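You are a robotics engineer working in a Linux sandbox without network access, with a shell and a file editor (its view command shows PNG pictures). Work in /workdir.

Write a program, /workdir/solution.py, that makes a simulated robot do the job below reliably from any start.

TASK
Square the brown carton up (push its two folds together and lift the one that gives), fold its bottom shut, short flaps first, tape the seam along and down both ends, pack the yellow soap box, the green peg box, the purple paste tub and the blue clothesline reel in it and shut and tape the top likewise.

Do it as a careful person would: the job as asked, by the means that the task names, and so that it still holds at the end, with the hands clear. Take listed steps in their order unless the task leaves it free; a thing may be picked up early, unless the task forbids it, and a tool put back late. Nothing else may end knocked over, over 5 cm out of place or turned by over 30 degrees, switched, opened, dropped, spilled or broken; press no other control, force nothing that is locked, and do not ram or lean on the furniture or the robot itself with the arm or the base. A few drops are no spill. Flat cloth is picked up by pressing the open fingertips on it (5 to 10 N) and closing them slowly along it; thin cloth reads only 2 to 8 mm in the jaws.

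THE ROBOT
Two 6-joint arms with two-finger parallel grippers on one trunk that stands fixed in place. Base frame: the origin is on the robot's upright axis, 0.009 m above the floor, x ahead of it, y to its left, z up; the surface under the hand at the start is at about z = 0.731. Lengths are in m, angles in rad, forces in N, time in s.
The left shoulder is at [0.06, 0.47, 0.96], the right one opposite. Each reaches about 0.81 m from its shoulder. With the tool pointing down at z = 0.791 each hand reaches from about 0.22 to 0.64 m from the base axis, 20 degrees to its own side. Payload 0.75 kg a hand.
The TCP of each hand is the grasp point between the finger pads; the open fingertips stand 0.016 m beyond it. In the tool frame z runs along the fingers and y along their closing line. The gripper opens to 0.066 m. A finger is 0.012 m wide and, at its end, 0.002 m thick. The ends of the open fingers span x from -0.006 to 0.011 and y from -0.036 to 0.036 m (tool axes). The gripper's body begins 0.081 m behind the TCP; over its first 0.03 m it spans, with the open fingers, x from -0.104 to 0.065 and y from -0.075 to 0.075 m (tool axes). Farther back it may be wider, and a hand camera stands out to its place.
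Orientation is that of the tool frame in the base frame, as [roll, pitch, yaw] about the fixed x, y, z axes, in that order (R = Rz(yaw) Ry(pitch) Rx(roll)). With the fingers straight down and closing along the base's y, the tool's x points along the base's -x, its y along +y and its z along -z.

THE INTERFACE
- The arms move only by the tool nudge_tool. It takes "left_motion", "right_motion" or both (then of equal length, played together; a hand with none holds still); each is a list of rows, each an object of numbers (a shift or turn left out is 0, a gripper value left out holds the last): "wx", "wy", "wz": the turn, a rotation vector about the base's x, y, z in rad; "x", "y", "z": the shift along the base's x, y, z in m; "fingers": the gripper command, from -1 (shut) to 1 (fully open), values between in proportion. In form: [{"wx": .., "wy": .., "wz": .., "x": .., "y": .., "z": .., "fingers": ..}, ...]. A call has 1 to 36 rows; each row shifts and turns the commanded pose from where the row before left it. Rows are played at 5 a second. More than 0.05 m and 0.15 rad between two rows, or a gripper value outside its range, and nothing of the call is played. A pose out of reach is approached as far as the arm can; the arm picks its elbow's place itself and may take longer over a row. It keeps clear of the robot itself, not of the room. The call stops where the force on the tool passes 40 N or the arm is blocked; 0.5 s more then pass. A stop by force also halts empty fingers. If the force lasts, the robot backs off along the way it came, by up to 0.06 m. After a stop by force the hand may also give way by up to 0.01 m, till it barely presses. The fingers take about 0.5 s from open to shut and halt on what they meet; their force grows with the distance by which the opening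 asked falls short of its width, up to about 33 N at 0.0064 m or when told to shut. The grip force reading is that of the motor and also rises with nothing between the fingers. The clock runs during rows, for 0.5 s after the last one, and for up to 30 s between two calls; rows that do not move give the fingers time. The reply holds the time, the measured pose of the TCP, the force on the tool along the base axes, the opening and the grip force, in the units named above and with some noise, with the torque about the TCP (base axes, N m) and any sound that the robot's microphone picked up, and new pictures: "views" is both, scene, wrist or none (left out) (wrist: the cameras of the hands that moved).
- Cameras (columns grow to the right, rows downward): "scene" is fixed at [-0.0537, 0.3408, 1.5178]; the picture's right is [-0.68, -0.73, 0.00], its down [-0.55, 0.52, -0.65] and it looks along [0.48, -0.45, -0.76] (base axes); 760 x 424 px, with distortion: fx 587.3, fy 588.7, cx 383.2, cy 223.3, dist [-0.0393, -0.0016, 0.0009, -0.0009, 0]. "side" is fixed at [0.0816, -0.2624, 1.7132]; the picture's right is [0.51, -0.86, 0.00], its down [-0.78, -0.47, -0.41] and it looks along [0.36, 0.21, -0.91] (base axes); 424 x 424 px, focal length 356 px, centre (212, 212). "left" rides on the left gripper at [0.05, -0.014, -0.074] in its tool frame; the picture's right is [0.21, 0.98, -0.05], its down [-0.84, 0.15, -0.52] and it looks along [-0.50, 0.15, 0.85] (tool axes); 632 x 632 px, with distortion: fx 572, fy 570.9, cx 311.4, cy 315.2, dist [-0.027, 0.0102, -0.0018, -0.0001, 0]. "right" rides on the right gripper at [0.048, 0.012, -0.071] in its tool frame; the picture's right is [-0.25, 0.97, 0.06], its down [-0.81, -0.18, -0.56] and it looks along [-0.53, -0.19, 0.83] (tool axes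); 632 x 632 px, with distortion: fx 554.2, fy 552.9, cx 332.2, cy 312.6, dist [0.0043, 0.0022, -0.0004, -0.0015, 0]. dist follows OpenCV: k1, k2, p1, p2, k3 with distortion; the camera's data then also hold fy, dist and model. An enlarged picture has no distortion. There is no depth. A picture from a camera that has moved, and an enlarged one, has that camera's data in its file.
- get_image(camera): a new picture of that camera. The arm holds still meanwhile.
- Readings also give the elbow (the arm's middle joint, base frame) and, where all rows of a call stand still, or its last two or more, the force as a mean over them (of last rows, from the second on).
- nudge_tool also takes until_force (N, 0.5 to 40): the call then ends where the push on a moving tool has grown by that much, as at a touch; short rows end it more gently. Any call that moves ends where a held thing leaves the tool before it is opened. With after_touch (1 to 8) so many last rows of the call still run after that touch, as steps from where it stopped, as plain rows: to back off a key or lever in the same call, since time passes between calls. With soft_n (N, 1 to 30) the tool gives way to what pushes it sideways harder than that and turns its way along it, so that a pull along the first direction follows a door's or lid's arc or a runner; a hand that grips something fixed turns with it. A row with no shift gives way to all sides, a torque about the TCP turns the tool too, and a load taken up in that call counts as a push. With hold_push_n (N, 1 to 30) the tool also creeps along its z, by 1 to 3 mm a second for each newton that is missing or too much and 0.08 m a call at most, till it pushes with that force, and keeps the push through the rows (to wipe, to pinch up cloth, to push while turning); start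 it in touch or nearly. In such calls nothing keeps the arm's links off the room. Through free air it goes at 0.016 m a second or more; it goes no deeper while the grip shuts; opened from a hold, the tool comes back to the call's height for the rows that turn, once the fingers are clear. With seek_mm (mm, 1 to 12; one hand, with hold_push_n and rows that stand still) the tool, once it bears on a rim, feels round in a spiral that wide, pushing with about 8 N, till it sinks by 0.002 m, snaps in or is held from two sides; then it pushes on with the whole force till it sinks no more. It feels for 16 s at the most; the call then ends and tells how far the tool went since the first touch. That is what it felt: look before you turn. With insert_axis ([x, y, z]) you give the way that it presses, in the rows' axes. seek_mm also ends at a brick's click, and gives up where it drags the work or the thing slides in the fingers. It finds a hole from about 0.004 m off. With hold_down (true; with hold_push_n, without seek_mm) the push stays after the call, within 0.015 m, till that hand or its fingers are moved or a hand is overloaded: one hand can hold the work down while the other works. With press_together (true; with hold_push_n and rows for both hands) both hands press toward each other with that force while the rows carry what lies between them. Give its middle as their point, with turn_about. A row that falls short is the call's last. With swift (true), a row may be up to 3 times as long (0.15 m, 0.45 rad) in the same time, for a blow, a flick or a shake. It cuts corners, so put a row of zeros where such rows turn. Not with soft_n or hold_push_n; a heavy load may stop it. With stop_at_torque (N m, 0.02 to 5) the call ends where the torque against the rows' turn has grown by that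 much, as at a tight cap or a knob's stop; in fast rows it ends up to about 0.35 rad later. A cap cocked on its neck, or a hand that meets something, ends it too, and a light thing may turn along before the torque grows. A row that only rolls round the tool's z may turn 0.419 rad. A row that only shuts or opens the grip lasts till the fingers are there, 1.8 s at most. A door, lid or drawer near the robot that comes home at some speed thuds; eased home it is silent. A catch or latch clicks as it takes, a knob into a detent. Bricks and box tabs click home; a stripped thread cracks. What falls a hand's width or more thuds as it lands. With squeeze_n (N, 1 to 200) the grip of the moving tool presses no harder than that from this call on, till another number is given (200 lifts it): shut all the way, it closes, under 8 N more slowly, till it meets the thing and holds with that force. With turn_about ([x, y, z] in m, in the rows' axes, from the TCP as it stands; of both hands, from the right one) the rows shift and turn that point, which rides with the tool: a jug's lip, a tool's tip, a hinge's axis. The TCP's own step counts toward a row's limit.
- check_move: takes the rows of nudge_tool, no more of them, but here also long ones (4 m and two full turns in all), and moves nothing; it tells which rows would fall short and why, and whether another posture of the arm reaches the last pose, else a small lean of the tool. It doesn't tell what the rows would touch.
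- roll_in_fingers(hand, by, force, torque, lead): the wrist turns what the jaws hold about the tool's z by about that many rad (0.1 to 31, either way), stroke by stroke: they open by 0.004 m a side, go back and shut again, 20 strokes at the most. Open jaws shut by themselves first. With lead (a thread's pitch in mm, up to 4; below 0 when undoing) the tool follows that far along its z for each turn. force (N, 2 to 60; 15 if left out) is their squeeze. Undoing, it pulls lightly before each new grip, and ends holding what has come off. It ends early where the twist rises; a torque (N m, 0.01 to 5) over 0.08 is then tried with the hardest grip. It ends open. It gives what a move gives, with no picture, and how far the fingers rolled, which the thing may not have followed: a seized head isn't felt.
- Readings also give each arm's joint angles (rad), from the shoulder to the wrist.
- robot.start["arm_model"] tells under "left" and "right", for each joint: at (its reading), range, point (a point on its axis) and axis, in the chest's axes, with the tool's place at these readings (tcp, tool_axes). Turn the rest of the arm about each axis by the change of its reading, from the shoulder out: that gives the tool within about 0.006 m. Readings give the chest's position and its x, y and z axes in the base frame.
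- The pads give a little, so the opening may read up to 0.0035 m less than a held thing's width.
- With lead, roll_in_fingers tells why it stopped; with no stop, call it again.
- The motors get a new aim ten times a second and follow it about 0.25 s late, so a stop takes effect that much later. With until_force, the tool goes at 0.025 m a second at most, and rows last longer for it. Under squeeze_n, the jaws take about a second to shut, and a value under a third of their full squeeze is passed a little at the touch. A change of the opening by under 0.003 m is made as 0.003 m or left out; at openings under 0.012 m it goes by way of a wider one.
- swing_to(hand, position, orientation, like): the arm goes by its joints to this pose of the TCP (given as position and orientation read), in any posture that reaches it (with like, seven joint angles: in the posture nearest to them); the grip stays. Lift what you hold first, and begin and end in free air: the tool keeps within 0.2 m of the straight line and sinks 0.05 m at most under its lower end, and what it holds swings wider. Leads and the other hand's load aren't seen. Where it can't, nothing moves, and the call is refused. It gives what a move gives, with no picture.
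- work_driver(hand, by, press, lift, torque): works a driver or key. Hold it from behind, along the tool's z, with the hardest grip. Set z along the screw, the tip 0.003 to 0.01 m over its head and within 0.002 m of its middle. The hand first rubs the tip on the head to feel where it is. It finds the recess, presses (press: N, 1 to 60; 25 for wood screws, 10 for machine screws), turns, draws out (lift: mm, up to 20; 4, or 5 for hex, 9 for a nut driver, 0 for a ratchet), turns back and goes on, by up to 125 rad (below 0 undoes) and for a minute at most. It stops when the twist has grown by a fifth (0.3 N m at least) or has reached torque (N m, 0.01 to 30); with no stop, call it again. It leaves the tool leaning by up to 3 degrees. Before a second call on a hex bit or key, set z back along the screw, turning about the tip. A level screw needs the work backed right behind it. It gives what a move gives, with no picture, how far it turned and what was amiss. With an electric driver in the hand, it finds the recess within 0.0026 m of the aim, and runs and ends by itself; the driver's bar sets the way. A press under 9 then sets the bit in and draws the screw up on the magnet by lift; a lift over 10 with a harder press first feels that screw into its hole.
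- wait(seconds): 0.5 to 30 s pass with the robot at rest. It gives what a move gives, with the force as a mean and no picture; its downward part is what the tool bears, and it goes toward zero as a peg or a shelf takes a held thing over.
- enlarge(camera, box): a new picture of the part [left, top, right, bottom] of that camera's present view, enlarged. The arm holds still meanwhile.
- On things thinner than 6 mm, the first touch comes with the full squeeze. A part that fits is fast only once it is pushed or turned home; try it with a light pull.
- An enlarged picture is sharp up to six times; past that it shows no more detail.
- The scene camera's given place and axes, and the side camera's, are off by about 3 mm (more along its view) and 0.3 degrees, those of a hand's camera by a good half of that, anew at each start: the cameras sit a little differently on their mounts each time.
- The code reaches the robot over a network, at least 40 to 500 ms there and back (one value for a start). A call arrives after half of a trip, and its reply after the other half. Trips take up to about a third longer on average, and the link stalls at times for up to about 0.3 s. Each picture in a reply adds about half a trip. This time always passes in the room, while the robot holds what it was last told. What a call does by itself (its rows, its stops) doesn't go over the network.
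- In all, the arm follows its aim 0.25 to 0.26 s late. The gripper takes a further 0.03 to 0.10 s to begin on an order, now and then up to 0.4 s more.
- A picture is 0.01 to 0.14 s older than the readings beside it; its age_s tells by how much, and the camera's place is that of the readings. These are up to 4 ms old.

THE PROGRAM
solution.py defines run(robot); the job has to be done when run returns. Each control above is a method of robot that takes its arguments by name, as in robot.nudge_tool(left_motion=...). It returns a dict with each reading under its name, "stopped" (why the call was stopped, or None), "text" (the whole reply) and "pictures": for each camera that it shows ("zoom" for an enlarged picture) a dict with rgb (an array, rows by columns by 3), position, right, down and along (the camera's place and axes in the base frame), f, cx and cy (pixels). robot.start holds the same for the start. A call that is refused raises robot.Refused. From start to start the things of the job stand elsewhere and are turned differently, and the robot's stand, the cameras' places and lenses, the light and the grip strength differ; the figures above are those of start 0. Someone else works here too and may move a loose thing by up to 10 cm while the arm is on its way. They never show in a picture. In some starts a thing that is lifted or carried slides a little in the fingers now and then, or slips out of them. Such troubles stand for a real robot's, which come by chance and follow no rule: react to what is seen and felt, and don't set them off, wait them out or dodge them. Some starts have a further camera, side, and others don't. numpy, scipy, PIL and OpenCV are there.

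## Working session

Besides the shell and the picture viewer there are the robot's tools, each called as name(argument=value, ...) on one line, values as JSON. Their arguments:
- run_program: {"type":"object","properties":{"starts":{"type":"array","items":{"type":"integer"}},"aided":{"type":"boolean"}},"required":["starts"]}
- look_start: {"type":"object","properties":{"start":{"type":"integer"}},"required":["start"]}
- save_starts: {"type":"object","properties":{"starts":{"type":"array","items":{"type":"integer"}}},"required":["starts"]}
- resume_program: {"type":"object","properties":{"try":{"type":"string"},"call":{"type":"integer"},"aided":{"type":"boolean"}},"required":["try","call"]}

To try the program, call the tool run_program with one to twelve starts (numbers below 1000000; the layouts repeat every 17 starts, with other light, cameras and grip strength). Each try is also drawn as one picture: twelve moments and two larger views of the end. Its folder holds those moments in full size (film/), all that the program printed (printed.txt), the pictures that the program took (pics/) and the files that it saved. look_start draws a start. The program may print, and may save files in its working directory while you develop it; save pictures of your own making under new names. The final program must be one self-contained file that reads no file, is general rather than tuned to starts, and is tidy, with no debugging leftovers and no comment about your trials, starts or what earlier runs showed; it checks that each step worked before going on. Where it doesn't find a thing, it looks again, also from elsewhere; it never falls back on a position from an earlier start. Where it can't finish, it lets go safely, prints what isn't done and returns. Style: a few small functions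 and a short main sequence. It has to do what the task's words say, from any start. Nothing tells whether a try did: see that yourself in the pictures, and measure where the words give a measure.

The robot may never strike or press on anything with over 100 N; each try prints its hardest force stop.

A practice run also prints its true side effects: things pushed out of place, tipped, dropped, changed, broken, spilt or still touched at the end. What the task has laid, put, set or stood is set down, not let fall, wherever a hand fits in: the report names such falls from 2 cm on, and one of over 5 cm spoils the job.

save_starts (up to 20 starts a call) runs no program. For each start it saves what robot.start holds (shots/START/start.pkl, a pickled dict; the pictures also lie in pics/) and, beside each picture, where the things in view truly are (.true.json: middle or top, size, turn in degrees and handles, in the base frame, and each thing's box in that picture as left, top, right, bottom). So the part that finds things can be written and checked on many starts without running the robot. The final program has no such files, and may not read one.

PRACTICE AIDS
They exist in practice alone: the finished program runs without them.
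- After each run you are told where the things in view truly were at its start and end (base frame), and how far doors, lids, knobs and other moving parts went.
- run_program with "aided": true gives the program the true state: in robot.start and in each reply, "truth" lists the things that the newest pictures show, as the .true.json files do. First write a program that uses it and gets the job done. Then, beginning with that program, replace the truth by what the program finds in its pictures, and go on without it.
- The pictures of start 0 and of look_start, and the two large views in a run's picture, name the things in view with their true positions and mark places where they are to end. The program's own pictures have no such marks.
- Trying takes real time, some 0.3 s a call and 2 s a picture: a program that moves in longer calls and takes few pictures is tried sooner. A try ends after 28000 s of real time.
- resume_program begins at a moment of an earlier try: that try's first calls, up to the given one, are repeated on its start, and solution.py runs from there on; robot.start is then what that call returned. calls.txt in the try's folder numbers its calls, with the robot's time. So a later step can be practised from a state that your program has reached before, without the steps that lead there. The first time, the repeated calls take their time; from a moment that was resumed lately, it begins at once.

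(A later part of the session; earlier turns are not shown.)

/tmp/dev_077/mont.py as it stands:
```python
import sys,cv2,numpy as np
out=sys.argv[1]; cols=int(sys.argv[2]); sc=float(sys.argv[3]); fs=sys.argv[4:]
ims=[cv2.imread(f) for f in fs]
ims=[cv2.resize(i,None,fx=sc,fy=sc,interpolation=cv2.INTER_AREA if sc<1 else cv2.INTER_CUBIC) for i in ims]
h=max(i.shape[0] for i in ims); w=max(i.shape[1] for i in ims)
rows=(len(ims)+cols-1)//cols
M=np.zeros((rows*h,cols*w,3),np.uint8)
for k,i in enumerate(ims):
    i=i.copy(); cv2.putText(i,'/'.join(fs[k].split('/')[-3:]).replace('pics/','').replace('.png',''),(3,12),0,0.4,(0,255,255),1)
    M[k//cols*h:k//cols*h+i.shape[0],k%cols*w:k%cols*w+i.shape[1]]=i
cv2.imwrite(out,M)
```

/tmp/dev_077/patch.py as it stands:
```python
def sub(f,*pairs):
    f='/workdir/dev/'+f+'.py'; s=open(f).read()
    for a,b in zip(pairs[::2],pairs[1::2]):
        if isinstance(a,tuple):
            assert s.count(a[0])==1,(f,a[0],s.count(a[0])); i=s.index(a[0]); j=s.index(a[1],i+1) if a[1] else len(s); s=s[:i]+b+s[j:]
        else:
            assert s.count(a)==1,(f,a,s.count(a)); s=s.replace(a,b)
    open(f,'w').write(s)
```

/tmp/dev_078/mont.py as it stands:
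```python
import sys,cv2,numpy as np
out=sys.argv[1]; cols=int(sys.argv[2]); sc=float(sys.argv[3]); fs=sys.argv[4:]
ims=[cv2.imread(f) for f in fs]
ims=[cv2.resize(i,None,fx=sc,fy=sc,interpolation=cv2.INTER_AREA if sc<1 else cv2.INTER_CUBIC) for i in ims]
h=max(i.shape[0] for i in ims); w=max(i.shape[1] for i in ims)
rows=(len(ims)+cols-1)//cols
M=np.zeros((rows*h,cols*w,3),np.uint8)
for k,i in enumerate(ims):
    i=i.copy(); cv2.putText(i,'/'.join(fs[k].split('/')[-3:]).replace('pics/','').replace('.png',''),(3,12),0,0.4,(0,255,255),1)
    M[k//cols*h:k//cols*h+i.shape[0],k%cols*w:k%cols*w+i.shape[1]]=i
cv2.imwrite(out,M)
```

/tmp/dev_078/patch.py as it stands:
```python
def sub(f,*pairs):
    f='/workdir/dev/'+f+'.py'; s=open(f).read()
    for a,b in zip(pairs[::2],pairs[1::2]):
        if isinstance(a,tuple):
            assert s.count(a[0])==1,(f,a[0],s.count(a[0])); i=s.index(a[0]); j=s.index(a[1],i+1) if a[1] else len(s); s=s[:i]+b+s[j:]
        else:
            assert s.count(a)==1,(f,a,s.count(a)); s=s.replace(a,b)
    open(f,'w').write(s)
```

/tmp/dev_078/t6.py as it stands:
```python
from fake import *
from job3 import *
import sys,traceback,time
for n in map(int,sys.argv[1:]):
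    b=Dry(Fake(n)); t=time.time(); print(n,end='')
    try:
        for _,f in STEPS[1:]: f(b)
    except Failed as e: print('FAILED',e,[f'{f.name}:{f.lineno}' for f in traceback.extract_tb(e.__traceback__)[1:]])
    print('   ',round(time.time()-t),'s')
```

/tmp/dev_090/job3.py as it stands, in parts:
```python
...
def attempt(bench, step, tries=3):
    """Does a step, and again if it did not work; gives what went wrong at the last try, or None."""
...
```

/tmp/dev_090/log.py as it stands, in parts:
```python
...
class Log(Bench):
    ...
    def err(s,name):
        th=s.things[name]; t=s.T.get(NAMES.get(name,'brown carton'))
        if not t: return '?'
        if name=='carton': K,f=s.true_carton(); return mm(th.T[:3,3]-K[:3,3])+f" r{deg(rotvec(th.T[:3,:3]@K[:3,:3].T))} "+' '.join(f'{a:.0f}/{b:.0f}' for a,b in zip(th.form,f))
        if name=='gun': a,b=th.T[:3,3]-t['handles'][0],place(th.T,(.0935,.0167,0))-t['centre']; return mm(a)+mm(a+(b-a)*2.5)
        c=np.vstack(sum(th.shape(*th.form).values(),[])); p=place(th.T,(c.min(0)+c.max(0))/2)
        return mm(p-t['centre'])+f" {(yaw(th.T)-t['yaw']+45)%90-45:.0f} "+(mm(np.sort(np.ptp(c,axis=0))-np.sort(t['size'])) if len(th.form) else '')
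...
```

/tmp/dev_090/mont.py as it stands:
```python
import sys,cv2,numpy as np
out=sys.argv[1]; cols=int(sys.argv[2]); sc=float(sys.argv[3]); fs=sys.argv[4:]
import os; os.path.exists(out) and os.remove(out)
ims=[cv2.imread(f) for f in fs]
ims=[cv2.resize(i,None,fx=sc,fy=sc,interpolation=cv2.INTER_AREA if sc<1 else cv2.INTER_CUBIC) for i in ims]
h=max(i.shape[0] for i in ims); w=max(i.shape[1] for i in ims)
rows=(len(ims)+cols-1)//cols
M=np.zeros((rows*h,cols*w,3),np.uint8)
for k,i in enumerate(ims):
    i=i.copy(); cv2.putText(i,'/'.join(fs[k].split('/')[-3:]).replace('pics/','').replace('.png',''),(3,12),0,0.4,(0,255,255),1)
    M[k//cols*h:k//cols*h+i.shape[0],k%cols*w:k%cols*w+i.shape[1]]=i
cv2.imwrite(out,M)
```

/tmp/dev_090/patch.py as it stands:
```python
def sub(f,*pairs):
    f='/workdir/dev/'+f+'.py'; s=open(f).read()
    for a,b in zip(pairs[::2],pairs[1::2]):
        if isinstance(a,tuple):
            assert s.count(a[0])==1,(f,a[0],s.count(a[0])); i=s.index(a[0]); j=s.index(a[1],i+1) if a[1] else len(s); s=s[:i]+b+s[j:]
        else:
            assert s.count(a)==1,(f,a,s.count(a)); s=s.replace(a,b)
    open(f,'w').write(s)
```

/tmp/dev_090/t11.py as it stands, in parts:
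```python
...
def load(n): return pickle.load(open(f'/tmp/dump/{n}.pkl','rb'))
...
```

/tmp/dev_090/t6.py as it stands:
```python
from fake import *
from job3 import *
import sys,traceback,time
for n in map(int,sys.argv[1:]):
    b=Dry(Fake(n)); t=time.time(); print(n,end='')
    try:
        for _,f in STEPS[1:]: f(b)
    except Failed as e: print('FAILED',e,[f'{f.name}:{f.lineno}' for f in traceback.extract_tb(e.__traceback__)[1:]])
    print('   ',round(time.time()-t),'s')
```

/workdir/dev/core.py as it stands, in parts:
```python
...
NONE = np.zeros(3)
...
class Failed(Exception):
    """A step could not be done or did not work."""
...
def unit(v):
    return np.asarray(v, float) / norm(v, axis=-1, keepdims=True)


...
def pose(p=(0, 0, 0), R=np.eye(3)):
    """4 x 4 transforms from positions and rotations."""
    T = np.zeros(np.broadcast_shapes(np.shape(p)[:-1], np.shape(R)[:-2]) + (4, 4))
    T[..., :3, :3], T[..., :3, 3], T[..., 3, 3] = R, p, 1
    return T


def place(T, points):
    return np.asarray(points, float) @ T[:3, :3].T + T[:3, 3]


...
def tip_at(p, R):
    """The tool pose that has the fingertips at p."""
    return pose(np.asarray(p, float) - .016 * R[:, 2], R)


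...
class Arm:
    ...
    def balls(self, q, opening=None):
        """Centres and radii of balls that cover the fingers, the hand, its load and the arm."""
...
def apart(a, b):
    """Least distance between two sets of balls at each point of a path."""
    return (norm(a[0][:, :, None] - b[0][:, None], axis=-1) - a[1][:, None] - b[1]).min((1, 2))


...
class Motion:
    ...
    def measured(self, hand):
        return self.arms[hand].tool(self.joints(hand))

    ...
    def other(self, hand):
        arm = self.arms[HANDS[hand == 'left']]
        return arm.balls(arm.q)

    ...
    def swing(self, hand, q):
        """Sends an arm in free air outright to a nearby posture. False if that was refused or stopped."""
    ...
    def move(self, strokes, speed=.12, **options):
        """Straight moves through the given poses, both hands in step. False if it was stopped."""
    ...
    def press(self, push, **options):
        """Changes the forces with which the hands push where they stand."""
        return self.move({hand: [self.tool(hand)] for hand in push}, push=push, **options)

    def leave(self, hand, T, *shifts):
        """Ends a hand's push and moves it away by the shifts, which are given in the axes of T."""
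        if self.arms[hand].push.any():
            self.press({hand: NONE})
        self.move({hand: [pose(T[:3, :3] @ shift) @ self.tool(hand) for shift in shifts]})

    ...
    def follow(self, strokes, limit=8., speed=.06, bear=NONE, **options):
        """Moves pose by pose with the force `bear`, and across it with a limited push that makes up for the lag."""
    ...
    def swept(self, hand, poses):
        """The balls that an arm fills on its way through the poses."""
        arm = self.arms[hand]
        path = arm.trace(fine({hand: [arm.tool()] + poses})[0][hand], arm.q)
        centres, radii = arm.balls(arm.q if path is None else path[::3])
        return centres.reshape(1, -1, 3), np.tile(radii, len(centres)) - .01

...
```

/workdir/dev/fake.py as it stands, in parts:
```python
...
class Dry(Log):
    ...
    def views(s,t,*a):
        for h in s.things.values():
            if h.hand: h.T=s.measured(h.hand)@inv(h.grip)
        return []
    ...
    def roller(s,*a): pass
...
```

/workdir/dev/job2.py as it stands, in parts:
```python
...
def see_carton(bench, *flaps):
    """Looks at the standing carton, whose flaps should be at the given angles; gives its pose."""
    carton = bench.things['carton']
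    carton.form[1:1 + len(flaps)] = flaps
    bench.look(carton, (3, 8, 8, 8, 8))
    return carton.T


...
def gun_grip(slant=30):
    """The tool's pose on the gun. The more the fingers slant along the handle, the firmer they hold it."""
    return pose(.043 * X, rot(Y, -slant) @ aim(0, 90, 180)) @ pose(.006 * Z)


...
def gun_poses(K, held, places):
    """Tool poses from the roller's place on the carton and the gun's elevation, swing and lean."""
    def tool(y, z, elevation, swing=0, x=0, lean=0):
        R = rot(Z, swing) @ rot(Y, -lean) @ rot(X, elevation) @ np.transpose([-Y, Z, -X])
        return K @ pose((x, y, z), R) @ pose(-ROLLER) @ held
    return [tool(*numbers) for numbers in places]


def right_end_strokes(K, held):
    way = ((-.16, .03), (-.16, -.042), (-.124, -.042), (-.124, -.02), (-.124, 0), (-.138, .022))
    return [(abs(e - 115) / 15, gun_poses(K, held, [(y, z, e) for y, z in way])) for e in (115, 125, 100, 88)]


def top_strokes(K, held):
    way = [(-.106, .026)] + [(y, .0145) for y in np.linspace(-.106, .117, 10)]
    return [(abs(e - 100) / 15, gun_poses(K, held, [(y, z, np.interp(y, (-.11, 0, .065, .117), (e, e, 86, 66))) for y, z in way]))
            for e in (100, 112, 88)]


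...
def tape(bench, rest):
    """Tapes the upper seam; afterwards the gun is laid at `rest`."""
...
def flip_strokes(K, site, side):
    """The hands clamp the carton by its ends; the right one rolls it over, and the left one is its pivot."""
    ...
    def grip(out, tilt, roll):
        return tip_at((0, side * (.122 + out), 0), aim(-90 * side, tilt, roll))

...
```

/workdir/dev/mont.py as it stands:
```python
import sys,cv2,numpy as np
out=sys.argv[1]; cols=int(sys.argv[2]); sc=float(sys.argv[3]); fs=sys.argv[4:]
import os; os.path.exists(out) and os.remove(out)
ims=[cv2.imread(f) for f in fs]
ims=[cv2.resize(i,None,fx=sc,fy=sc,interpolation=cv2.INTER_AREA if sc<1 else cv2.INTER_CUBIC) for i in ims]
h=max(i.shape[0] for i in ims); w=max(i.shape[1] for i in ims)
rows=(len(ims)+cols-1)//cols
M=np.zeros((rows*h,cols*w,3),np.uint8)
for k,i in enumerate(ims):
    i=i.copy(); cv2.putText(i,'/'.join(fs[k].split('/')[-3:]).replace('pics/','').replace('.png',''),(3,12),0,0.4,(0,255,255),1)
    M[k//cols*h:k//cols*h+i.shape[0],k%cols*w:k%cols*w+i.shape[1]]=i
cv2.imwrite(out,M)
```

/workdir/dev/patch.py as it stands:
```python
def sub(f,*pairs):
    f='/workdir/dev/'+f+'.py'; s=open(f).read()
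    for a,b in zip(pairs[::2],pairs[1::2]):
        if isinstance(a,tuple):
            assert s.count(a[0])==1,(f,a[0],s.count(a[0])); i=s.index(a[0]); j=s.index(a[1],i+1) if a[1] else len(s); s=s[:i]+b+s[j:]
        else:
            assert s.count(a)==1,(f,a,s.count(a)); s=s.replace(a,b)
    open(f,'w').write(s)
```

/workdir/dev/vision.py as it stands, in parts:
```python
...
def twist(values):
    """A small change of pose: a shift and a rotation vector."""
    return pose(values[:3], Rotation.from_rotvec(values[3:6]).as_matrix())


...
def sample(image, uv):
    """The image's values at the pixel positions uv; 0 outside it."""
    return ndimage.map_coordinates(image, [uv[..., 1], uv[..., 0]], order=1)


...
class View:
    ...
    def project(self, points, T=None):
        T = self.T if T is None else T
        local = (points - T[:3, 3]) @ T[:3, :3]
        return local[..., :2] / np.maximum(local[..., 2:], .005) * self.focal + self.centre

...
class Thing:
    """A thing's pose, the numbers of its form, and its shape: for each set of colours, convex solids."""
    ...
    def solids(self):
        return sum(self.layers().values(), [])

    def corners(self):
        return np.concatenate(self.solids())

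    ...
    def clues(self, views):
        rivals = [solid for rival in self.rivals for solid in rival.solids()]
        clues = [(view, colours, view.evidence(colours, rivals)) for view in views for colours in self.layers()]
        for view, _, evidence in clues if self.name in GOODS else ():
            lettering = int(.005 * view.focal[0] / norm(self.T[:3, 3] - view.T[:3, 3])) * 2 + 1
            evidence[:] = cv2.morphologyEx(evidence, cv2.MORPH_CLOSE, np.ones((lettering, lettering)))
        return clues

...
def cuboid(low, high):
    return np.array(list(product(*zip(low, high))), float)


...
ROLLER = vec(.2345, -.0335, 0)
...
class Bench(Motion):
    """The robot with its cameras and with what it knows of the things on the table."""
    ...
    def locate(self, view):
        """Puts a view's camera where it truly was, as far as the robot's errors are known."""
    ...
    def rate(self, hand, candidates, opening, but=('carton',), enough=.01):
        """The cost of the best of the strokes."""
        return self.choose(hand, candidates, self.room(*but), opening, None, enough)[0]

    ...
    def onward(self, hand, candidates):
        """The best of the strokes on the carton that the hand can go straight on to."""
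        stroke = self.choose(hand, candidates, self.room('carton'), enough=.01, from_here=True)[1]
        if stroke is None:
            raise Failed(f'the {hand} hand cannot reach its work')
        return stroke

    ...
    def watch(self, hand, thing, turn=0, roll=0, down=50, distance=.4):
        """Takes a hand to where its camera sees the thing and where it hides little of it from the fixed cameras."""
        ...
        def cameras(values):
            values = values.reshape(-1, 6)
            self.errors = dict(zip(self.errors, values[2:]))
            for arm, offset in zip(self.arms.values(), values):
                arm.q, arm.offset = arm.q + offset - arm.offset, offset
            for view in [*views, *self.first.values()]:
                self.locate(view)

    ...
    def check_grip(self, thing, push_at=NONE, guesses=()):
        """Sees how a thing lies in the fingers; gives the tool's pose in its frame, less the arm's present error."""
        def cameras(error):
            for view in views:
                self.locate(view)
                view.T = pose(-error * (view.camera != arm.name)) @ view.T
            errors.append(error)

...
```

```bash
cd /workdir/dev && cat > p.py <<'E'
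from patch import sub
sub('vision',"            box = np.clip([uv.min(0) - 20, uv.max(0) + 20], 0,","            margin = 50 if thing.hand else 20\n            box = np.clip([uv.min(0) - margin, uv.max(0) + margin], 0,",
'''        hands = [hand for hand in HANDS
                 if np.mean(''','''        hands = [hand for hand in HANDS if hand == thing.hand
                 or np.mean(''',
'''        thing.grip, corners = inv(thing.T) @ tool, thing.corners()
        arm.load = np.insert(place(inv(tool), corners[::len(corners) // 50 * 2 + 1]), 3, .003, 1)
''','''        thing.grip, corners = inv(thing.T) @ tool, thing.corners()
        plates = [place(thing.T @ T, cuboid(-half, half)) for T, half in SCREENS.get(thing.name, ())]
        arm.load = np.insert(place(inv(tool), np.vstack([corners[::len(corners) // 50 * 2 + 1], *plates])), 3, .003, 1)
''',
'''        for view, _, evidence in clues if self.name in GOODS else ():''','''        for view, colours, evidence in clues[1::2] if self.backdrop else ():  # in a glare the tape looks brown
            glare = view.evidence(colours + ' brown', [solid for thing in self.backdrop for solid in thing.solids()])
            evidence[glare > 0] = glare[glare > 0]
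        for view, _, evidence in clues if self.name in GOODS else ():''',
"self.hand = self.grip = self.home = None","self.hand = self.grip = self.home = self.backdrop = None")
sub('job1',"    carton.rivals = [board, gun]\n","    carton.rivals, gun.backdrop = [board, gun], [carton, board, leaflet]\n")
sub('job2',
'''    def stroke(turn, roll):
        poses = []''','''    def stroke(turn, roll, lever):
        poses = []''',"-.038 * side, .064))","-.038 * side, lever))",
"[(abs(turn) / 20, stroke(turn, roll)) for turn, roll in product((0, -15, 15), (90, -90))]",
"[(abs(turn) / 20 + 200 * (.064 - lever), stroke(turn, roll, lever))\n            for turn, roll, lever in product((0, -15, 15), (90, -90), (.064, .056))]",
"way = ((-.16, .03), (-.16, -.042), (-.124, -.042), (-.124, -.02), (-.124, 0), (-.138, .022))",
"way = ((-.16, .03), (-.16, -.03), (-.126, -.03), (-.126, -.018), (-.126, -.005), (-.126, .006), (-.138, .028))",
("def left_end_strokes","def take_gun"),'''def left_end_strokes(K, held):
    def stroke(e, swing):
        way = ((.134, .02, 50), (.145, -.002, e), (.127, -.002, e), (.127, -.014, e), (.127, -.026, e), (.127, -.039, e),
               (.139, -.046, 56), (.165, -.045, 56), (.15, .06, 75))
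        return gun_poses(K, held, [(*numbers, swing) for numbers in way])
    return [((e - 29) / 3 + swing / 1.5, stroke(e, swing)) for e, swing in product((29, 33, 37), (0, 3, 6))]


def steady_strokes(K):
    """One left finger presses on the far edge of the carton; the hand keeps out of the gun's way."""
    def stroke(y, R):
        return [K @ tip_at((.068, y, z) - .033 * R[:, 1], R) for z in (.03, .004)]
    return [(20 * (.095 - y) + abs(down - 25) / 20, stroke(y, aim(turn - 90, down, roll)))
            for y, turn, down, roll in product((.095, .07), (-8, -19, -30), (16, 25, 35), (-120, -105, -135))]


def hold_gun(bench):
    return bench.check_grip(bench.things['gun'], ROLLER, [gun_grip(slant) for slant in (15, 32, 49)])


''',
'''elevation, swing and lean."""
    def tool(y, z, elevation, swing=0, x=0, lean=0):
        R = rot(Z, swing) @ rot(Y, -lean) @ rot(X, elevation) @ np.transpose([-Y, Z, -X])
        return K @ pose((x, y, z), R)''','''elevation and swing."""
    def tool(y, z, elevation, swing=0):
        R = rot(Z, swing) @ rot(X, elevation) @ np.transpose([-Y, Z, -X])
        return K @ pose((0, y, z), R)''',
("def roll(","def tape("),'''def roll(bench, normal, force, most, depth, poses):
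    """Leads the roller through the poses on a face, following it inward by up to `depth`.

    Where no tape is heard to unroll, it presses harder.
    """
    sunk = more = 0
    for T in poses:
        bench.heard = ''
        for more in np.arange(max(more - .5, 0), most - force + .1, 1.5):
            bench.follow(dict(right=[pose(sunk * normal) @ T]), 3, .04, (force + more) * normal)
            sunk -= bench.lag('right') @ normal
            print(f'{force + more:.0f}N{sunk * 1e3:.0f}', end=' ')  # dev
            if sunk > depth + .022:
                raise Failed('the roller finds no hold on the carton')
            sunk = np.clip(sunk, -.008, depth)
            if 'rip' in bench.heard:
                break
    bench.roller(bench.things['carton'].T)  # dev


def hang_gun(bench, K):
    """Takes the gun to the carton's right end. If its weight has swivelled it, a looser grip lets it swing back."""
    hanging, held = gun_poses(K, gun_grip(10), [(-.19, .04, 100)]), gun_grip(36)
    bench.go('right', [(a + b, hanging + end + top) for (a, end), (b, top) in product(right_end_strokes(K, held), top_strokes(K, held))])
    if hold_gun(bench)[0, 2] > gun_grip(41)[0, 2]:
        for squeeze in (12, 200):
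            bench.grip(dict(right=0), squeeze_n=squeeze)


def run_tape(bench):
    """Runs the gun up the right end, along the seam and down the left end, while the left hand steadies the carton."""
    hang_gun(bench, bench.things['carton'].T)
    K = see_carton(bench)
    end = bench.onward('right', right_end_strokes(K, hold_gun(bench)))
    bench.move(dict(right=end[:2]))
    roll(bench, K[:3, 1], 4.5, 6, .016, end[2:6])
    bench.move(dict(right=end[6:]), .05, push=dict(right=NONE))
    K = see_carton(bench)
    top = bench.onward('right', top_strokes(K, hold_gun(bench)))
    bench.follow(dict(right=top[:1] * 2), 3)
    roll(bench, -Z, 6.5, 11, .008, top[1:5])
    bench.leave('left', K, (0, 0, .04), (.12, .15, .1))
    roll(bench, -Z, 7, 11.5, .008, top[5:-2])
    K = see_carton(bench)
    end = bench.onward('right', left_end_strokes(K, hold_gun(bench)))
    steady = bench.go('left', steady_strokes(K), .066, enough=.025, other=bench.swept('right', top[-2:] + end[:-1]))
    bench.follow(dict(left=steady[1:]), 3)
    bench.press(dict(left=bench.arms['left'].push - 14 * Z))
    roll(bench, -Z, 4.5, 4.5, .008, top[-2:])
    bench.move(dict(right=end[:1]), .05, push=dict(right=NONE))
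    bench.follow(dict(right=end[1:2]), 2, .05)
    roll(bench, -K[:3, 1], 4.5, 7.5, .014, end[2:6])
    bench.move(dict(right=end[6:7]), .05, push=dict(right=NONE))
    bench.move(dict(right=end[7:8]), .05)
    bench.leave('left', K, (0, 0, .04), (.12, .15, .1))
    bench.move(dict(right=end[8:]), .08)


def tape_tints(K, view):
    """How much more orange than the card at either side each spot is, along the seam and down both ends."""
    spots = [(vec(0, y, .002), Z) for y in np.linspace(-.108, .108, 19)]
    spots += [(vec(0, .122 * side, z), side * Y) for side, z in product((-1, 1), (-.016, -.028, -.04))]
    uv = view.project(place(K, [[spot + x * X for x in (-.05, -.012, .012, .05)] for spot, _ in spots]))
    orange, eye = sample(ndimage.uniform_filter(view.chroma @ (.5, -.85), 5), uv), place(inv(K), view.T[:3, 3])
    seen = (orange > .2).all(1) & [unit(eye - spot) @ normal > .2 for spot, normal in spots]
    return orange @ (-.5, .5, .5, -.5) * seen


def check_tape(bench):
    """Looks at both ends, from more places if need be, till each spot of the tape has been seen."""
    carton, tints = bench.things['carton'], []
    for more, down in ((0, 40), (-30, 25), (30, 52)):
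        for hand, turn in (('right', 40), ('left', 0)):
            end = Thing('end', partial(box_shape, 'orange'), carton.T @ pose((0, .13 * bench.arms[hand].side, -.05)), (.1, .002, .05))
            bench.watch(hand, end, turn + more, down=down, distance=.35)
        K = see_carton(bench, 90, 90, 90)
        tints += [tape_tints(K, view) for view in bench.views(carton)]
        print('   tint', *np.int32(np.max(tints, 0) * 100))  # dev
        if np.max(tints, 0).min() > .14:
            return
    raise Failed('the tape has a gap')


''',
"yield bench.rate('right', flip_strokes(K, pose((ON_BOTTOM - ON_FLAPS) * Z) @ K, -1), .05, enough=.025)",
"yield min(bench.rate('right', flip_strokes(K, pose((ON_BOTTOM - ON_FLAPS) * Z) @ K, -1), .05, enough=.025), 30)",
"gun_grip(40)), .026","gun_grip(38)), .026")
sub('job3',"def attempt(bench, step, tries=3)","def attempt(bench, step, tries=4)")
sub('log',"Thing.hand=Thing.grip=Thing.home=None","Thing.hand=Thing.grip=Thing.home=Thing.backdrop=None")
E
python3 p.py; (python3 t6.py 0 1 2 3 4 5 6 7 8 > /tmp/a.txt 2>&1 &  python3 t6.py 9 10 11 12 13 14 15 16 > /tmp/b.txt 2>&1 &) ; ./stub 5 1 1
```

```text
(no output)
```

resume_program(try="088_start17", call=367, aided=true)

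```text
start 17: the program ran to its end; ended at 1108 s after 92 calls; force stops 0; side effects: parcel is still touched; picture: runs/094_start17/film.png
truly, at the start (base frame, m): brown carton middle [0.299, -0.134, 0.732], turned -88.0 degrees; yellow soap box middle [0.591, 0.132, 0.758], turned -82.0 degrees; brown carton inside top [0.255, -0.135, 0.819], turned -88.0 degrees; green peg box middle [0.493, 0.149, 0.76], turned -43.0 degrees; purple paste tub middle [0.4, 0.078, 0.762], turned 71.0 degrees; blue clothesline reel middle [0.38, 0.152, 0.761], turned 101.0 degrees; brown carton back top flap middle [0.398, -0.301, 0.742], turned to 0.0 degrees (shut 90.0, open 0.0); brown carton back wall middle [0.304, -0.304, 0.742], turned to 178.0 degrees (shut 90.0, open 0.0); brown carton front top flap middle [0.393, -0.132, 0.732], turned to 0.0 degrees (shut 90.0, open 0.0); brown carton left top flap middle [0.388, -0.097, 0.739], turned to 0.0 degrees (shut 90.0, open 0.0); brown carton left wall middle [0.299, -0.099, 0.739], turned to 2.0 degrees (shut 90.0, open 0.0); brown carton back bottom flap middle [0.21, -0.307, 0.742], turned to 0.0 degrees (shut 90.0, open 0.0); brown carton front bottom flap middle [0.206, -0.137, 0.732], turned to 0.0 degrees (shut 90.0, open 0.0); brown carton left bottom flap middle [0.209, -0.102, 0.739], turned to 0.0 degrees (shut 90.0, open 0.0); carton leaflet middle [0.676, -0.295, 0.863], turned -95.0 degrees; red tape gun middle [0.366, -0.573, 0.76], turned 55.0 degrees
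truly, at the end (base frame, m): brown carton middle [0.192, -0.05, 0.867], turned -82.0 degrees; yellow soap box middle [0.591, 0.132, 0.758], turned -82.0 degrees; brown carton inside top [0.278, -0.039, 0.912], turned -82.0 degrees; green peg box middle [0.493, 0.149, 0.76], turned -43.0 degrees; purple paste tub middle [0.4, 0.078, 0.762], turned 71.0 degrees; blue clothesline reel middle [0.38, 0.152, 0.761], turned 101.0 degrees; red tape gun middle [0.368, -0.56, 0.76], turned 55.0 degrees; brown carton left bottom flap middle [0.266, 0.036, 0.914], turned to 89.7 degrees (shut 90.0, open 0.0); brown carton back bottom flap middle [0.322, -0.039, 0.918], turned to 89.8 degrees (shut 90.0, open 0.0); brown carton front bottom flap middle [0.234, -0.045, 0.918], turned to 89.8 degrees (shut 90.0, open 0.0); brown carton back wall middle [0.364, -0.033, 0.867], turned to 92.1 degrees (shut 90.0, open 0.0); brown carton left wall middle [0.262, 0.079, 0.867], turned to 87.9 degrees (shut 90.0, open 0.0); brown carton right bottom flap middle [0.29, -0.12, 0.912], turned to 92.6 degrees (shut 90.0, open 0.0); brown carton right wall middle [0.294, -0.163, 0.867], turned to 87.9 degrees (shut 90.0, open 0.0); brown carton left top flap middle [0.262, 0.079, 0.777], turned to 0.1 degrees (shut 90.0, open 0.0); brown carton front top flap middle [0.192, -0.05, 0.773], turned to 0.6 degrees (shut 90.0, open 0.0)
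truly, parts that move: brown carton back top flap turns from 90 (shut) to 0 (open) degrees: 0 at the start, 0 to 2.8 on the way, 2.8 at the end; brown carton back wall turns from 90 (shut) to 0 (open) degrees: 178 at the start, 47 to 178 on the way, 92.1 at the end; brown carton front top flap turns from 90 (shut) to 0 (open) degrees: 0 at the start, -0.4 to 1.5 on the way, 0.6 at the end; brown carton left top flap turns from 90 (shut) to 0 (open) degrees: 0 at the start, 0 to 0.1 on the way, 0.1 at the end; brown carton left wall turns from 90 (shut) to 0 (open) degrees: 2 at the start, 2 to 133 on the way, 87.9 at the end; brown carton back bottom flap turns from 90 (shut) to 0 (open) degrees: 0 at the start, -10.6 to 90.3 on the way, 89.8 at the end; brown carton front bottom flap turns from 90 (shut) to 0 (open) degrees: 0 at the start, -11.6 to 90.3 on the way, 89.8 at the end; brown carton left bottom flap turns from 90 (shut) to 0 (open) degrees: 0 at the start, 0 to 101.4 on the way, 89.7 at the end
!! 443 the right hand cannot reach its work ['tape_bottom:398', 'tape:300', 'run_tape:253', 'onward:429']
FAILED 459 taping the bottom
```

```bash
cd /workdir && dev/l 094 | cut -c1-130
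```

```text
place gun [ 380. -754.] 56 1.3 [0.  0.6 0.2]
369 go right 120 of 360 0.1 (-36 11 124 21 46 74)
373 gun q0.67 (328 -657)55 err (2 2 -1)(3 2 -1)
384 held(41 -7 -7)a34 w22 gun q0.70 (401 -538)51 err (-6 8 -2)(5 -10 -6)
386 go right 0 of 12 0.0 (-19 -31 135 91 41 -90)
390 held(44 -2 -4)a29 w22 gun q0.49 (403 -470)-160 err (7 0 5)(-7 4 0)
393 carton q0.98 (318 -217)21 err (0 -1 0) r(0 0 0) -2/-2 91/90 90/90 90/90 96/93
397 held(45 0 -9)a32 w22 gun q0.48 (395 -469)-157 err (-1 1 3)(-2 1 2)
r 4N-2 4N-1 6N0 r 6N2 r 5N3    404 roller (-2 -123 7) true (0 -137 -6)
408 carton q0.89 (318 -217)21 err (0 -1 0) r(0 0 0) -2/-2 91/90 90/90 90/90 96/93
412 held(47 -2 1)a28 w22 gun q0.51 (427 -467)-164 err (17 -2 6)(-13 11 14)
r 6N0 6N6 r 8N14 8N17 9N20 10N23 10N25    422 roller (-8 -55 -11) true (-12 -121 -28)
7N11 8N21 10N24 12N29 11N27 10N26 10N23 12N24    433 roller (-6 60 -9) true (-1 43 -24)
439 carton q0.67 (280 -77)18 err (-2 -41 -5) r(2 0 8) -1/-2 94/90 90/90 90/90 96/93
443 held(45 -4 -7)a29 w22 gun q0.63 (293 -171)-157 err (5 -3 12)(-9 -1 10)
!! 443 the right hand cannot reach its work ['tape_bottom:398', 'tape:300', 'run_tape:253', 'onward:429']
447 held(45 -5 -6)a29 w22 gun q0.65 (294 -171)-161 err (6 -3 12)(-11 -2 10)
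[448] snap    448 go right 240 of 360 0.2 (6 16 94 -34 97 130)
452 held(36 -8 1)a27 w22 gun q0.55 (400 -544)56 err (-13 -4 -1)(7 9 6)
453 go right 240 of 360 0.2 (7 17 90 -35 101 128)
FAILED 459 taping the bottom
```

```bash
cd /workdir && python3 dev/mont.py /tmp/m.jpg 1 1 runs/094_start17/look397.jpg runs/094_start17/look412.jpg; cat dev/t11.py
```

```text
from log import *
from job3 import *
def info(b,h,c,w,but=('carton',),e=.003):
    r,st,path=b.choose(h,c,b.room(*but),w,None,e); a=b.arms[h]
    return f"{r:5.1f}"+(f"#{[i for i,x in enumerate(c) if x[1] is st][0]:<2} r{norm(a.links(path)[2]-a.shoulder,axis=1).max():.3f} q5 {np.abs(path[:,4]).min():.2f}-{np.abs(path[:,4]).max():.2f}" if st else ' '*24)
def load(n): return pickle.load(open(f'/tmp/dump/{n}.pkl','rb'))
if __name__=='__main__':
  b,g,v=load('082_start20_822'); K=b.things['carton'].T
  print(info(b,'right',left_end_strokes(K,g.grip),.022), deg(rotvec(g.grip[:3,:3]@gun_grip(41)[:3,:3].T)))
  for x,y,a in((.39,-.21,15),(.39,-.21,20),(.39,-.21,25),(.36,-.21,20),(.36,-.24,15),(.36,-.24,20),(.33,-.21,25),(.39,-.24,20)):
    K=pose((x,y,K[2,3]),rot(Z,a)); print(x,y,a,*[info(b,'right',left_end_strokes(K,gun_grip(al)),.022) for al in(25,35,52)])
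```

View /tmp/m.jpg

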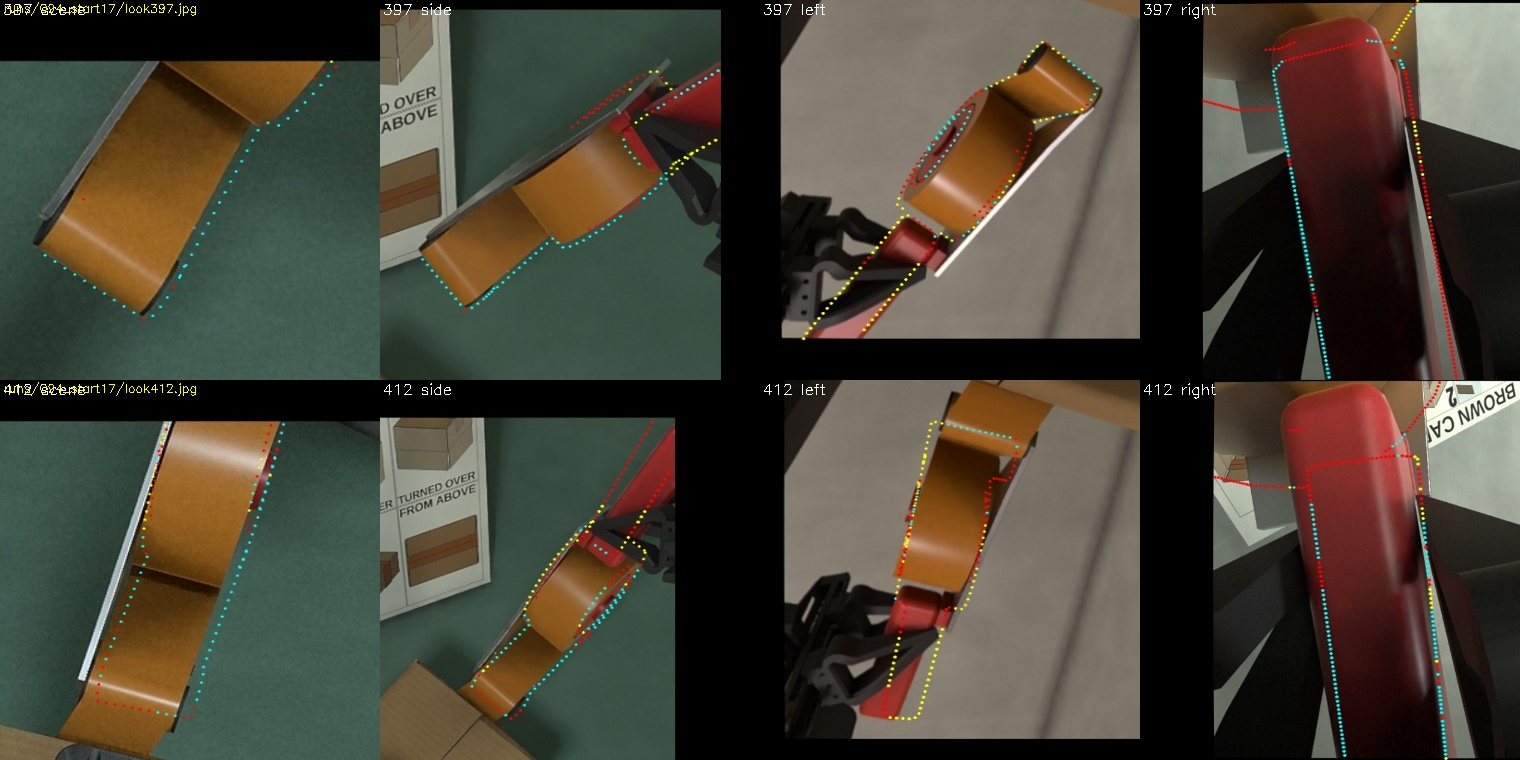

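```bash
cd /workdir/dev && cat > p.py <<'E'
from patch import sub
sub('vision','''        def cameras(error):
            for view in views:
                self.locate(view)
                view.T = pose(-error * (view.camera != arm.name)) @ view.T
            errors.append(error)
''','''        def cameras(values):
            errors.append(tool @ twist(values) @ inv(tool))
            for view in filter(lambda v: v.camera != arm.name, views):
                self.locate(view)
                view.T = inv(errors[-1]) @ view.T
''',"0 * thing.form, .005, .005, .005]","0 * thing.form, OF_HAND]","pose(error) @ thing.T","error @ thing.T",
"SURE = .5","OF_HAND = (.005, .005, .005, .03, .03, .03)\nSURE = .5")
sub('job2',"(-.126, -.018), (-.126, -.005), (-.126, .006), (-.138, .028))","(-.126, -.017), (-.126, -.003), (-.126, .008), (-.124, .034))",
"def top_strokes(K, held):\n    way = [(-.106, .026)] + [(y, .0145) for y in np.linspace(-.106, .117, 10)]",
"def top_strokes(K, held, start=-.09):\n    way = [(start, .034), (start, .02)] + [(y, .0145) for y in np.linspace(-.065, .117, 9)]",
"np.interp(y, (-.11, 0, .065, .117), (e, e, 86, 66))","np.interp(y, (0, .065, .117), (e, 86, 66))",
"depth + .022","depth + .014",
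'''    end = bench.onward('right', right_end_strokes(K, hold_gun(bench)))''','''    held = hold_gun(bench)
    end = bench.onward('right', right_end_strokes(K, held))''',
'''    bench.move(dict(right=end[6:]), .05, push=dict(right=NONE))
    K = see_carton(bench)
    top = bench.onward('right', top_strokes(K, hold_gun(bench)))
''','''    wall = place(inv(K) @ bench.measured('right') @ inv(held), ROLLER)[1]
    bench.move(dict(right=end[6:]), .05, push=dict(right=NONE))
    top = bench.onward('right', top_strokes(K, held, wall + .032))
''')
E
python3 p.py; cat > t23.py <<'E'
from t11 import *
import vision
log_fit=Thing.fit
def run(f,hand=True,back=True):
    b,g,V=pickle.load(open(f,'rb'))
    if g.name!='gun' or not g.hand: return
    V=[v for v in V if hand or v.camera!='right']; b.views=lambda *a: V
    g.backdrop=[b.things[k] for k in('carton','board','leaflet')] if back else None
    g.grip=gun_grip(32); H=Bench.check_grip(b,g,ROLLER,[gun_grip(a) for a in(15,49)])
    return f"a{np.degrees(np.arctan2(H[0,2],-H[2,2])):.0f} "+b.err('gun')
if __name__=='__main__':
  for f in sorted(glob.glob('/tmp/dump/'+sys.argv[1])):
    r=run(f)
    if r:
        o=[r,run(f,False),run(f,False,False)]; vision.IN_HAND=(.005,.002,.005,.1,.15,.12); o+=[run(f)]; vision.IN_HAND=(.003,.002,.003,.06,.15,.08)
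        print(f[-7:-4],' | '.join(f'{x:27}' for x in o))
E
python3 t23.py '094*'; cat /tmp/a.txt /tmp/b.txt | sed -E 's/[0-9]+N-?[0-9]+ //g; s/felt[^a-zA-Z]*//; s/ 0\. / 0 /g; s/  +/ /g' | grep -E "^[0-9]|FAIL|park|Error" | cut -c1-150
```

```text
384 a33 (-4 6 -3)(2 -3 -5)      | a33 (-2 4 -2)(-0 -4 -4)     | a32 (-1 2 -3)(0 0 -3)       | a32 (-5 4 -5)(4 -2 -6)     
390 a31 (-0 1 0)(-3 1 -1)       | a31 (-0 1 4)(-5 2 2)        | a31 (-1 2 4)(-2 1 3)        | a32 (-1 1 -0)(-2 1 -1)     
397 a32 (-1 1 1)(-2 1 0)        | a31 (-0 1 4)(-5 3 2)        | a32 (-1 2 4)(-2 1 3)        | a32 (-1 1 0)(-2 2 -0)      
412 a32 (2 -3 7)(-5 3 10)       | a32 (2 -3 8)(-6 6 11)       | a33 (1 -3 11)(-0 -5 12)     | a32 (1 0 1)(-6 7 4)        
443 a35 (2 -5 13)(9 16 10)      | a31 (-1 4 9)(-2 2 10)       | a30 (-1 3 8)(-4 -3 10)      | a31 (-1 2 7)(-2 1 8)       
447 a31 (1 0 12)(-5 4 11)       | a31 (-1 4 7)(-2 1 8)        | a31 (-1 3 10)(-1 -1 12)     | a31 (-0 2 6)(-2 2 6)       
452 a32 (-7 6 -1)(2 1 -1)       | a33 (-2 6 0)(-0 -1 -1)      | a34 (-1 6 2)(-3 -1 1)       | a31 (-7 5 -2)(4 1 -2)      
0 place carton [ 281. -221.] 2 5.0 [0.2 0.9 1.1]
 park right
 park right
1 place carton [ 370. -150.] -4 4.4 [0. 1.5 0.1]
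 park right
2 place carton [ 380. -243.] 2 2.7 [0. 1.8 1. ]
 park right
3 place carton [ 357. -207.] -2 1.5 [0. 1.5 0.1]
 park right
4 place carton [ 443. -196.] 41 4.6 [0. 2.7 1.9]
5 place carton [ 376. -168.] -2 2.2 [0. 1.5 0.7]
 park right
6 place carton [357. -77.] -4 0.8 [0. 0.7 0.1]
 park right
7 place carton [ 412. -256.] 11 2.9 [0. 1.8 1.1]
 park right
8 place carton [ 317. -141.] 7 2.6 [0. 1.6 1. ]
 park right
9 place carton [ 335. -258.] 2 6.1 [0.1 1.6 1. ]
 park right
10 place carton [ 325. -218.] 2 4.3 [0. 3.6 0.7]
 park right
 park left
11 place carton [ 345. -316.] -13 9.8 [0.1 8.6 1.1]
 park right
12 place carton [ 293. -330.] 2 7.7 [0. 3.8 1. ]
 park left
 park right
13 place carton [ 306. -178.] 8 9.4 [1.4 4.4 1. ]
 park right
 park right
14 place carton [ 396. -186.] 14 2.7 [0. 1.8 1. ]
 park right
15 place carton [ 290. -245.] -3 4.4 [0. 1.5 0.1]
 park right
 park right
 park left
16 place carton [ 288. -220.] 1 5.1 [0. 1.6 0.6]
 park right
```

```bash
cd /workdir/dev && cat > p.py <<'E'
from patch import sub
sub('vision',"IN_HAND = (.003, .002, .003, .06, .15, .08)","IN_HAND = (.005, .002, .005, .1, .15, .12)",
"print('   park', idle.name)  # dev","import traceback; print('   park', idle.name, round(1e3 * apart(self.arms[hand].balls(path), self.other(hand)).min()), *[f.name for f in traceback.extract_stack()[-4:-2]])  # dev")
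sub('job1',"(30 * (rise - x) + abs(slant) / 30 + (70 - down) / 16,","(30 * rise - 15 * x + abs(slant) / 60 + (70 - down) / 32,","2.5 * any","1.5 * any")
E
python3 p.py; cat > d <<'E'
#!/bin/bash
# d N.. : dry runs in two processes, compact
cd /workdir/dev; a=(); b=(); i=0; for n in "$@"; do if ((i++%2)); then b+=($n); else a+=($n); fi; done
python3 t6.py ${a[@]} > /tmp/a.txt 2>&1 & python3 t6.py ${b[@]} > /tmp/b.txt 2>&1; wait
cat /tmp/a.txt /tmp/b.txt | sed -E 's/[0-9]+N-?[0-9]+ //g; s/felt[^a-zA-Z]*//; s/([0-9])\.([] ])/\1\2/g; s/ 0\./ ./g; s/  +/ /g; s/place //; s/\[ /[/g; s/ \]/]/g' | cut -c1-150
E
chmod +x d; ./d 10 11 12 13 15 0
```

```text
10 carton [370 -284] 11 3.9 [0 1.2 .1]
carton [350 -250] 15 2.7 [0 .8 .1 0 0 .1 .1 0 .1 .1 .6 .1 0]
 park right 17 <module> fold_shut
 gun [254 -661] 0 1.8 [0 .6 .8]
Traceback (most recent call last):
 File "/workdir/dev/t6.py", line 7, in <module>
 for _,f in STEPS[1:]: f(b)
 ~^^^
 File "/workdir/dev/job2.py", line 399, in tape_bottom
 tape(bench, bench.best_place(gun, [(5 * norm(shift), pose(shift) @ gun.T) for shift in shifts], costs))
 ~~~~^^^^^^^^^^^^^^^^^^^^^^^^^^^^^^^^^^^^^^^^^^^^^^^^^^^^^^^^^^^^^^^^^^^^^^^^^^^^^^^^^^^^^^^^^^^^^^^^^^^
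 File "/workdir/dev/job2.py", line 300, in tape
 take_gun(bench)
 ~~~~~~~~^^^^^^^
 File "/workdir/dev/job2.py", line 196, in take_gun
 hold_gun(bench)
 ~~~~~~~~^^^^^^^
 File "/workdir/dev/job2.py", line 173, in hold_gun
 return bench.check_grip(bench.things['gun'], ROLLER, [gun_grip(slant) for slant in (15, 32, 49)])
 ~~~~~~~~~~~~~~~~^^^^^^^^^^^^^^^^^^^^^^^^^^^^^^^^^^^^^^^^^^^^^^^^^^^^^^^^^^^^^^^^^^^^^^^^^^
 File "/workdir/dev/log.py", line 78, in check_grip
 s.H=H=Bench.check_grip(s,thing,*a,**k); s.show(thing,f'held{mm(H[:3,3])}a{np.degrees(np.arctan2(H[0,2],-H[2,2])):.0f} w{s.width(thing.hand)*1e3:.0f}'
 ~~~~~~~~~~~~~~~~^^^^^^^^^^^^^^^^
 File "/workdir/dev/vision.py", line 522, in check_grip
 _, thing.T, error = max(map(fitted, (thing.grip, *guesses)), key=lambda seen: seen[0])
 ~~~^^^^^^^^^^^^^^^^^^^^^^^^^^^^^^^^^^^^^^^^^^^^^^^^^^^^^^^^^^^^^^^
 File "/workdir/dev/vision.py", line 516, in fitted
 return thing.fit(views, np.r_[IN_HAND, 0 * thing.form, OF_HAND], .03, cameras), thing.T, errors[-1]
 ~~~~~~~~~^^^^^^^^^^^^^^^^^^^^^^^^^^^^^^^^^^^^^^^^^^^^^^^^^^^^^^^^^^^^^^
 File "/workdir/dev/fake.py", line 41, in <lambda>
 Thing.fit=lambda t,*a,**k: (len(a)>3 and a[3](NONE)) or 1-(abs(t.form[0])/999 if len(t.form) else 0)
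 ~~~~^^^^^^
 File "/workdir/dev/vision.py", line 509, in cameras
 errors.append(tool @ twist(values) @ inv(tool))
 ~~~~~^^^^^^^^
 File "/workdir/dev/vision.py", line 14, in twist
 return pose(values[:3], Rotation.from_rotvec(values[3:6]).as_matrix())
 ~~~~~~~~~~~~~~~~~~~~^^^^^^^^^^^^^
 File "scipy/spatial/transform/_rotation.pyx", line 1280, in scipy.spatial.transform._rotation.Rotation.from_rotvec
ValueError: Expected `rot_vec` to have shape (3,) or (N, 3), got (0,)
11 carton [357 -346] -4 7.8 [0 4.6 1.1]
carton [370 -270] 15 8.4 [0.2 .1 .1 0 0 3.5 .1 0 1 .1 2.1 .1 0]
 park right 24 <module> fold_shut
 gun [356 -627] -35 2.8 [0 .6 2.2]
Traceback (most recent call last):
 File "/workdir/dev/t6.py", line 7, in <module>
 for _,f in STEPS[1:]: f(b)
 ~^^^
 File "/workdir/dev/job2.py", line 399, in tape_bottom
 tape(bench, bench.best_place(gun, [(5 * norm(shift), pose(shift) @ gun.T) for shift in shifts], costs))
 ~~~~^^^^^^^^^^^^^^^^^^^^^^^^^^^^^^^^^^^^^^^^^^^^^^^^^^^^^^^^^^^^^^^^^^^^^^^^^^^^^^^^^^^^^^^^^^^^^^^^^^^
 File "/workdir/dev/job2.py", line 300, in tape
 take_gun(bench)
 ~~~~~~~~^^^^^^^
 File "/workdir/dev/job2.py", line 196, in take_gun
 hold_gun(bench)
 ~~~~~~~~^^^^^^^
 File "/workdir/dev/job2.py", line 173, in hold_gun
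 return bench.check_grip(bench.things['gun'], ROLLER, [gun_grip(slant) for slant in (15, 32, 49)])
 ~~~~~~~~~~~~~~~~^^^^^^^^^^^^^^^^^^^^^^^^^^^^^^^^^^^^^^^^^^^^^^^^^^^^^^^^^^^^^^^^^^^^^^^^^^
 File "/workdir/dev/log.py", line 78, in check_grip
 s.H=H=Bench.check_grip(s,thing,*a,**k); s.show(thing,f'held{mm(H[:3,3])}a{np.degrees(np.arctan2(H[0,2],-H[2,2])):.0f} w{s.width(thing.hand)*1e3:.0f}'
 ~~~~~~~~~~~~~~~~^^^^^^^^^^^^^^^^
 File "/workdir/dev/vision.py", line 522, in check_grip
 _, thing.T, error = max(map(fitted, (thing.grip, *guesses)), key=lambda seen: seen[0])
 ~~~^^^^^^^^^^^^^^^^^^^^^^^^^^^^^^^^^^^^^^^^^^^^^^^^^^^^^^^^^^^^^^^
 File "/workdir/dev/vision.py", line 516, in fitted
 return thing.fit(views, np.r_[IN_HAND, 0 * thing.form, OF_HAND], .03, cameras), thing.T, errors[-1]
 ~~~~~~~~~^^^^^^^^^^^^^^^^^^^^^^^^^^^^^^^^^^^^^^^^^^^^^^^^^^^^^^^^^^^^^^
 File "/workdir/dev/fake.py", line 41, in <lambda>
 Thing.fit=lambda t,*a,**k: (len(a)>3 and a[3](NONE)) or 1-(abs(t.form[0])/999 if len(t.form) else 0)
 ~~~~^^^^^^
 File "/workdir/dev/vision.py", line 509, in cameras
 errors.append(tool @ twist(values) @ inv(tool))
 ~~~~~^^^^^^^^
 File "/workdir/dev/vision.py", line 14, in twist
 return pose(values[:3], Rotation.from_rotvec(values[3:6]).as_matrix())
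 ~~~~~~~~~~~~~~~~~~~~^^^^^^^^^^^^^
 File "scipy/spatial/transform/_rotation.pyx", line 1280, in scipy.spatial.transform._rotation.Rotation.from_rotvec
ValueError: Expected `rot_vec` to have shape (3,) or (N, 3), got (0,)
```

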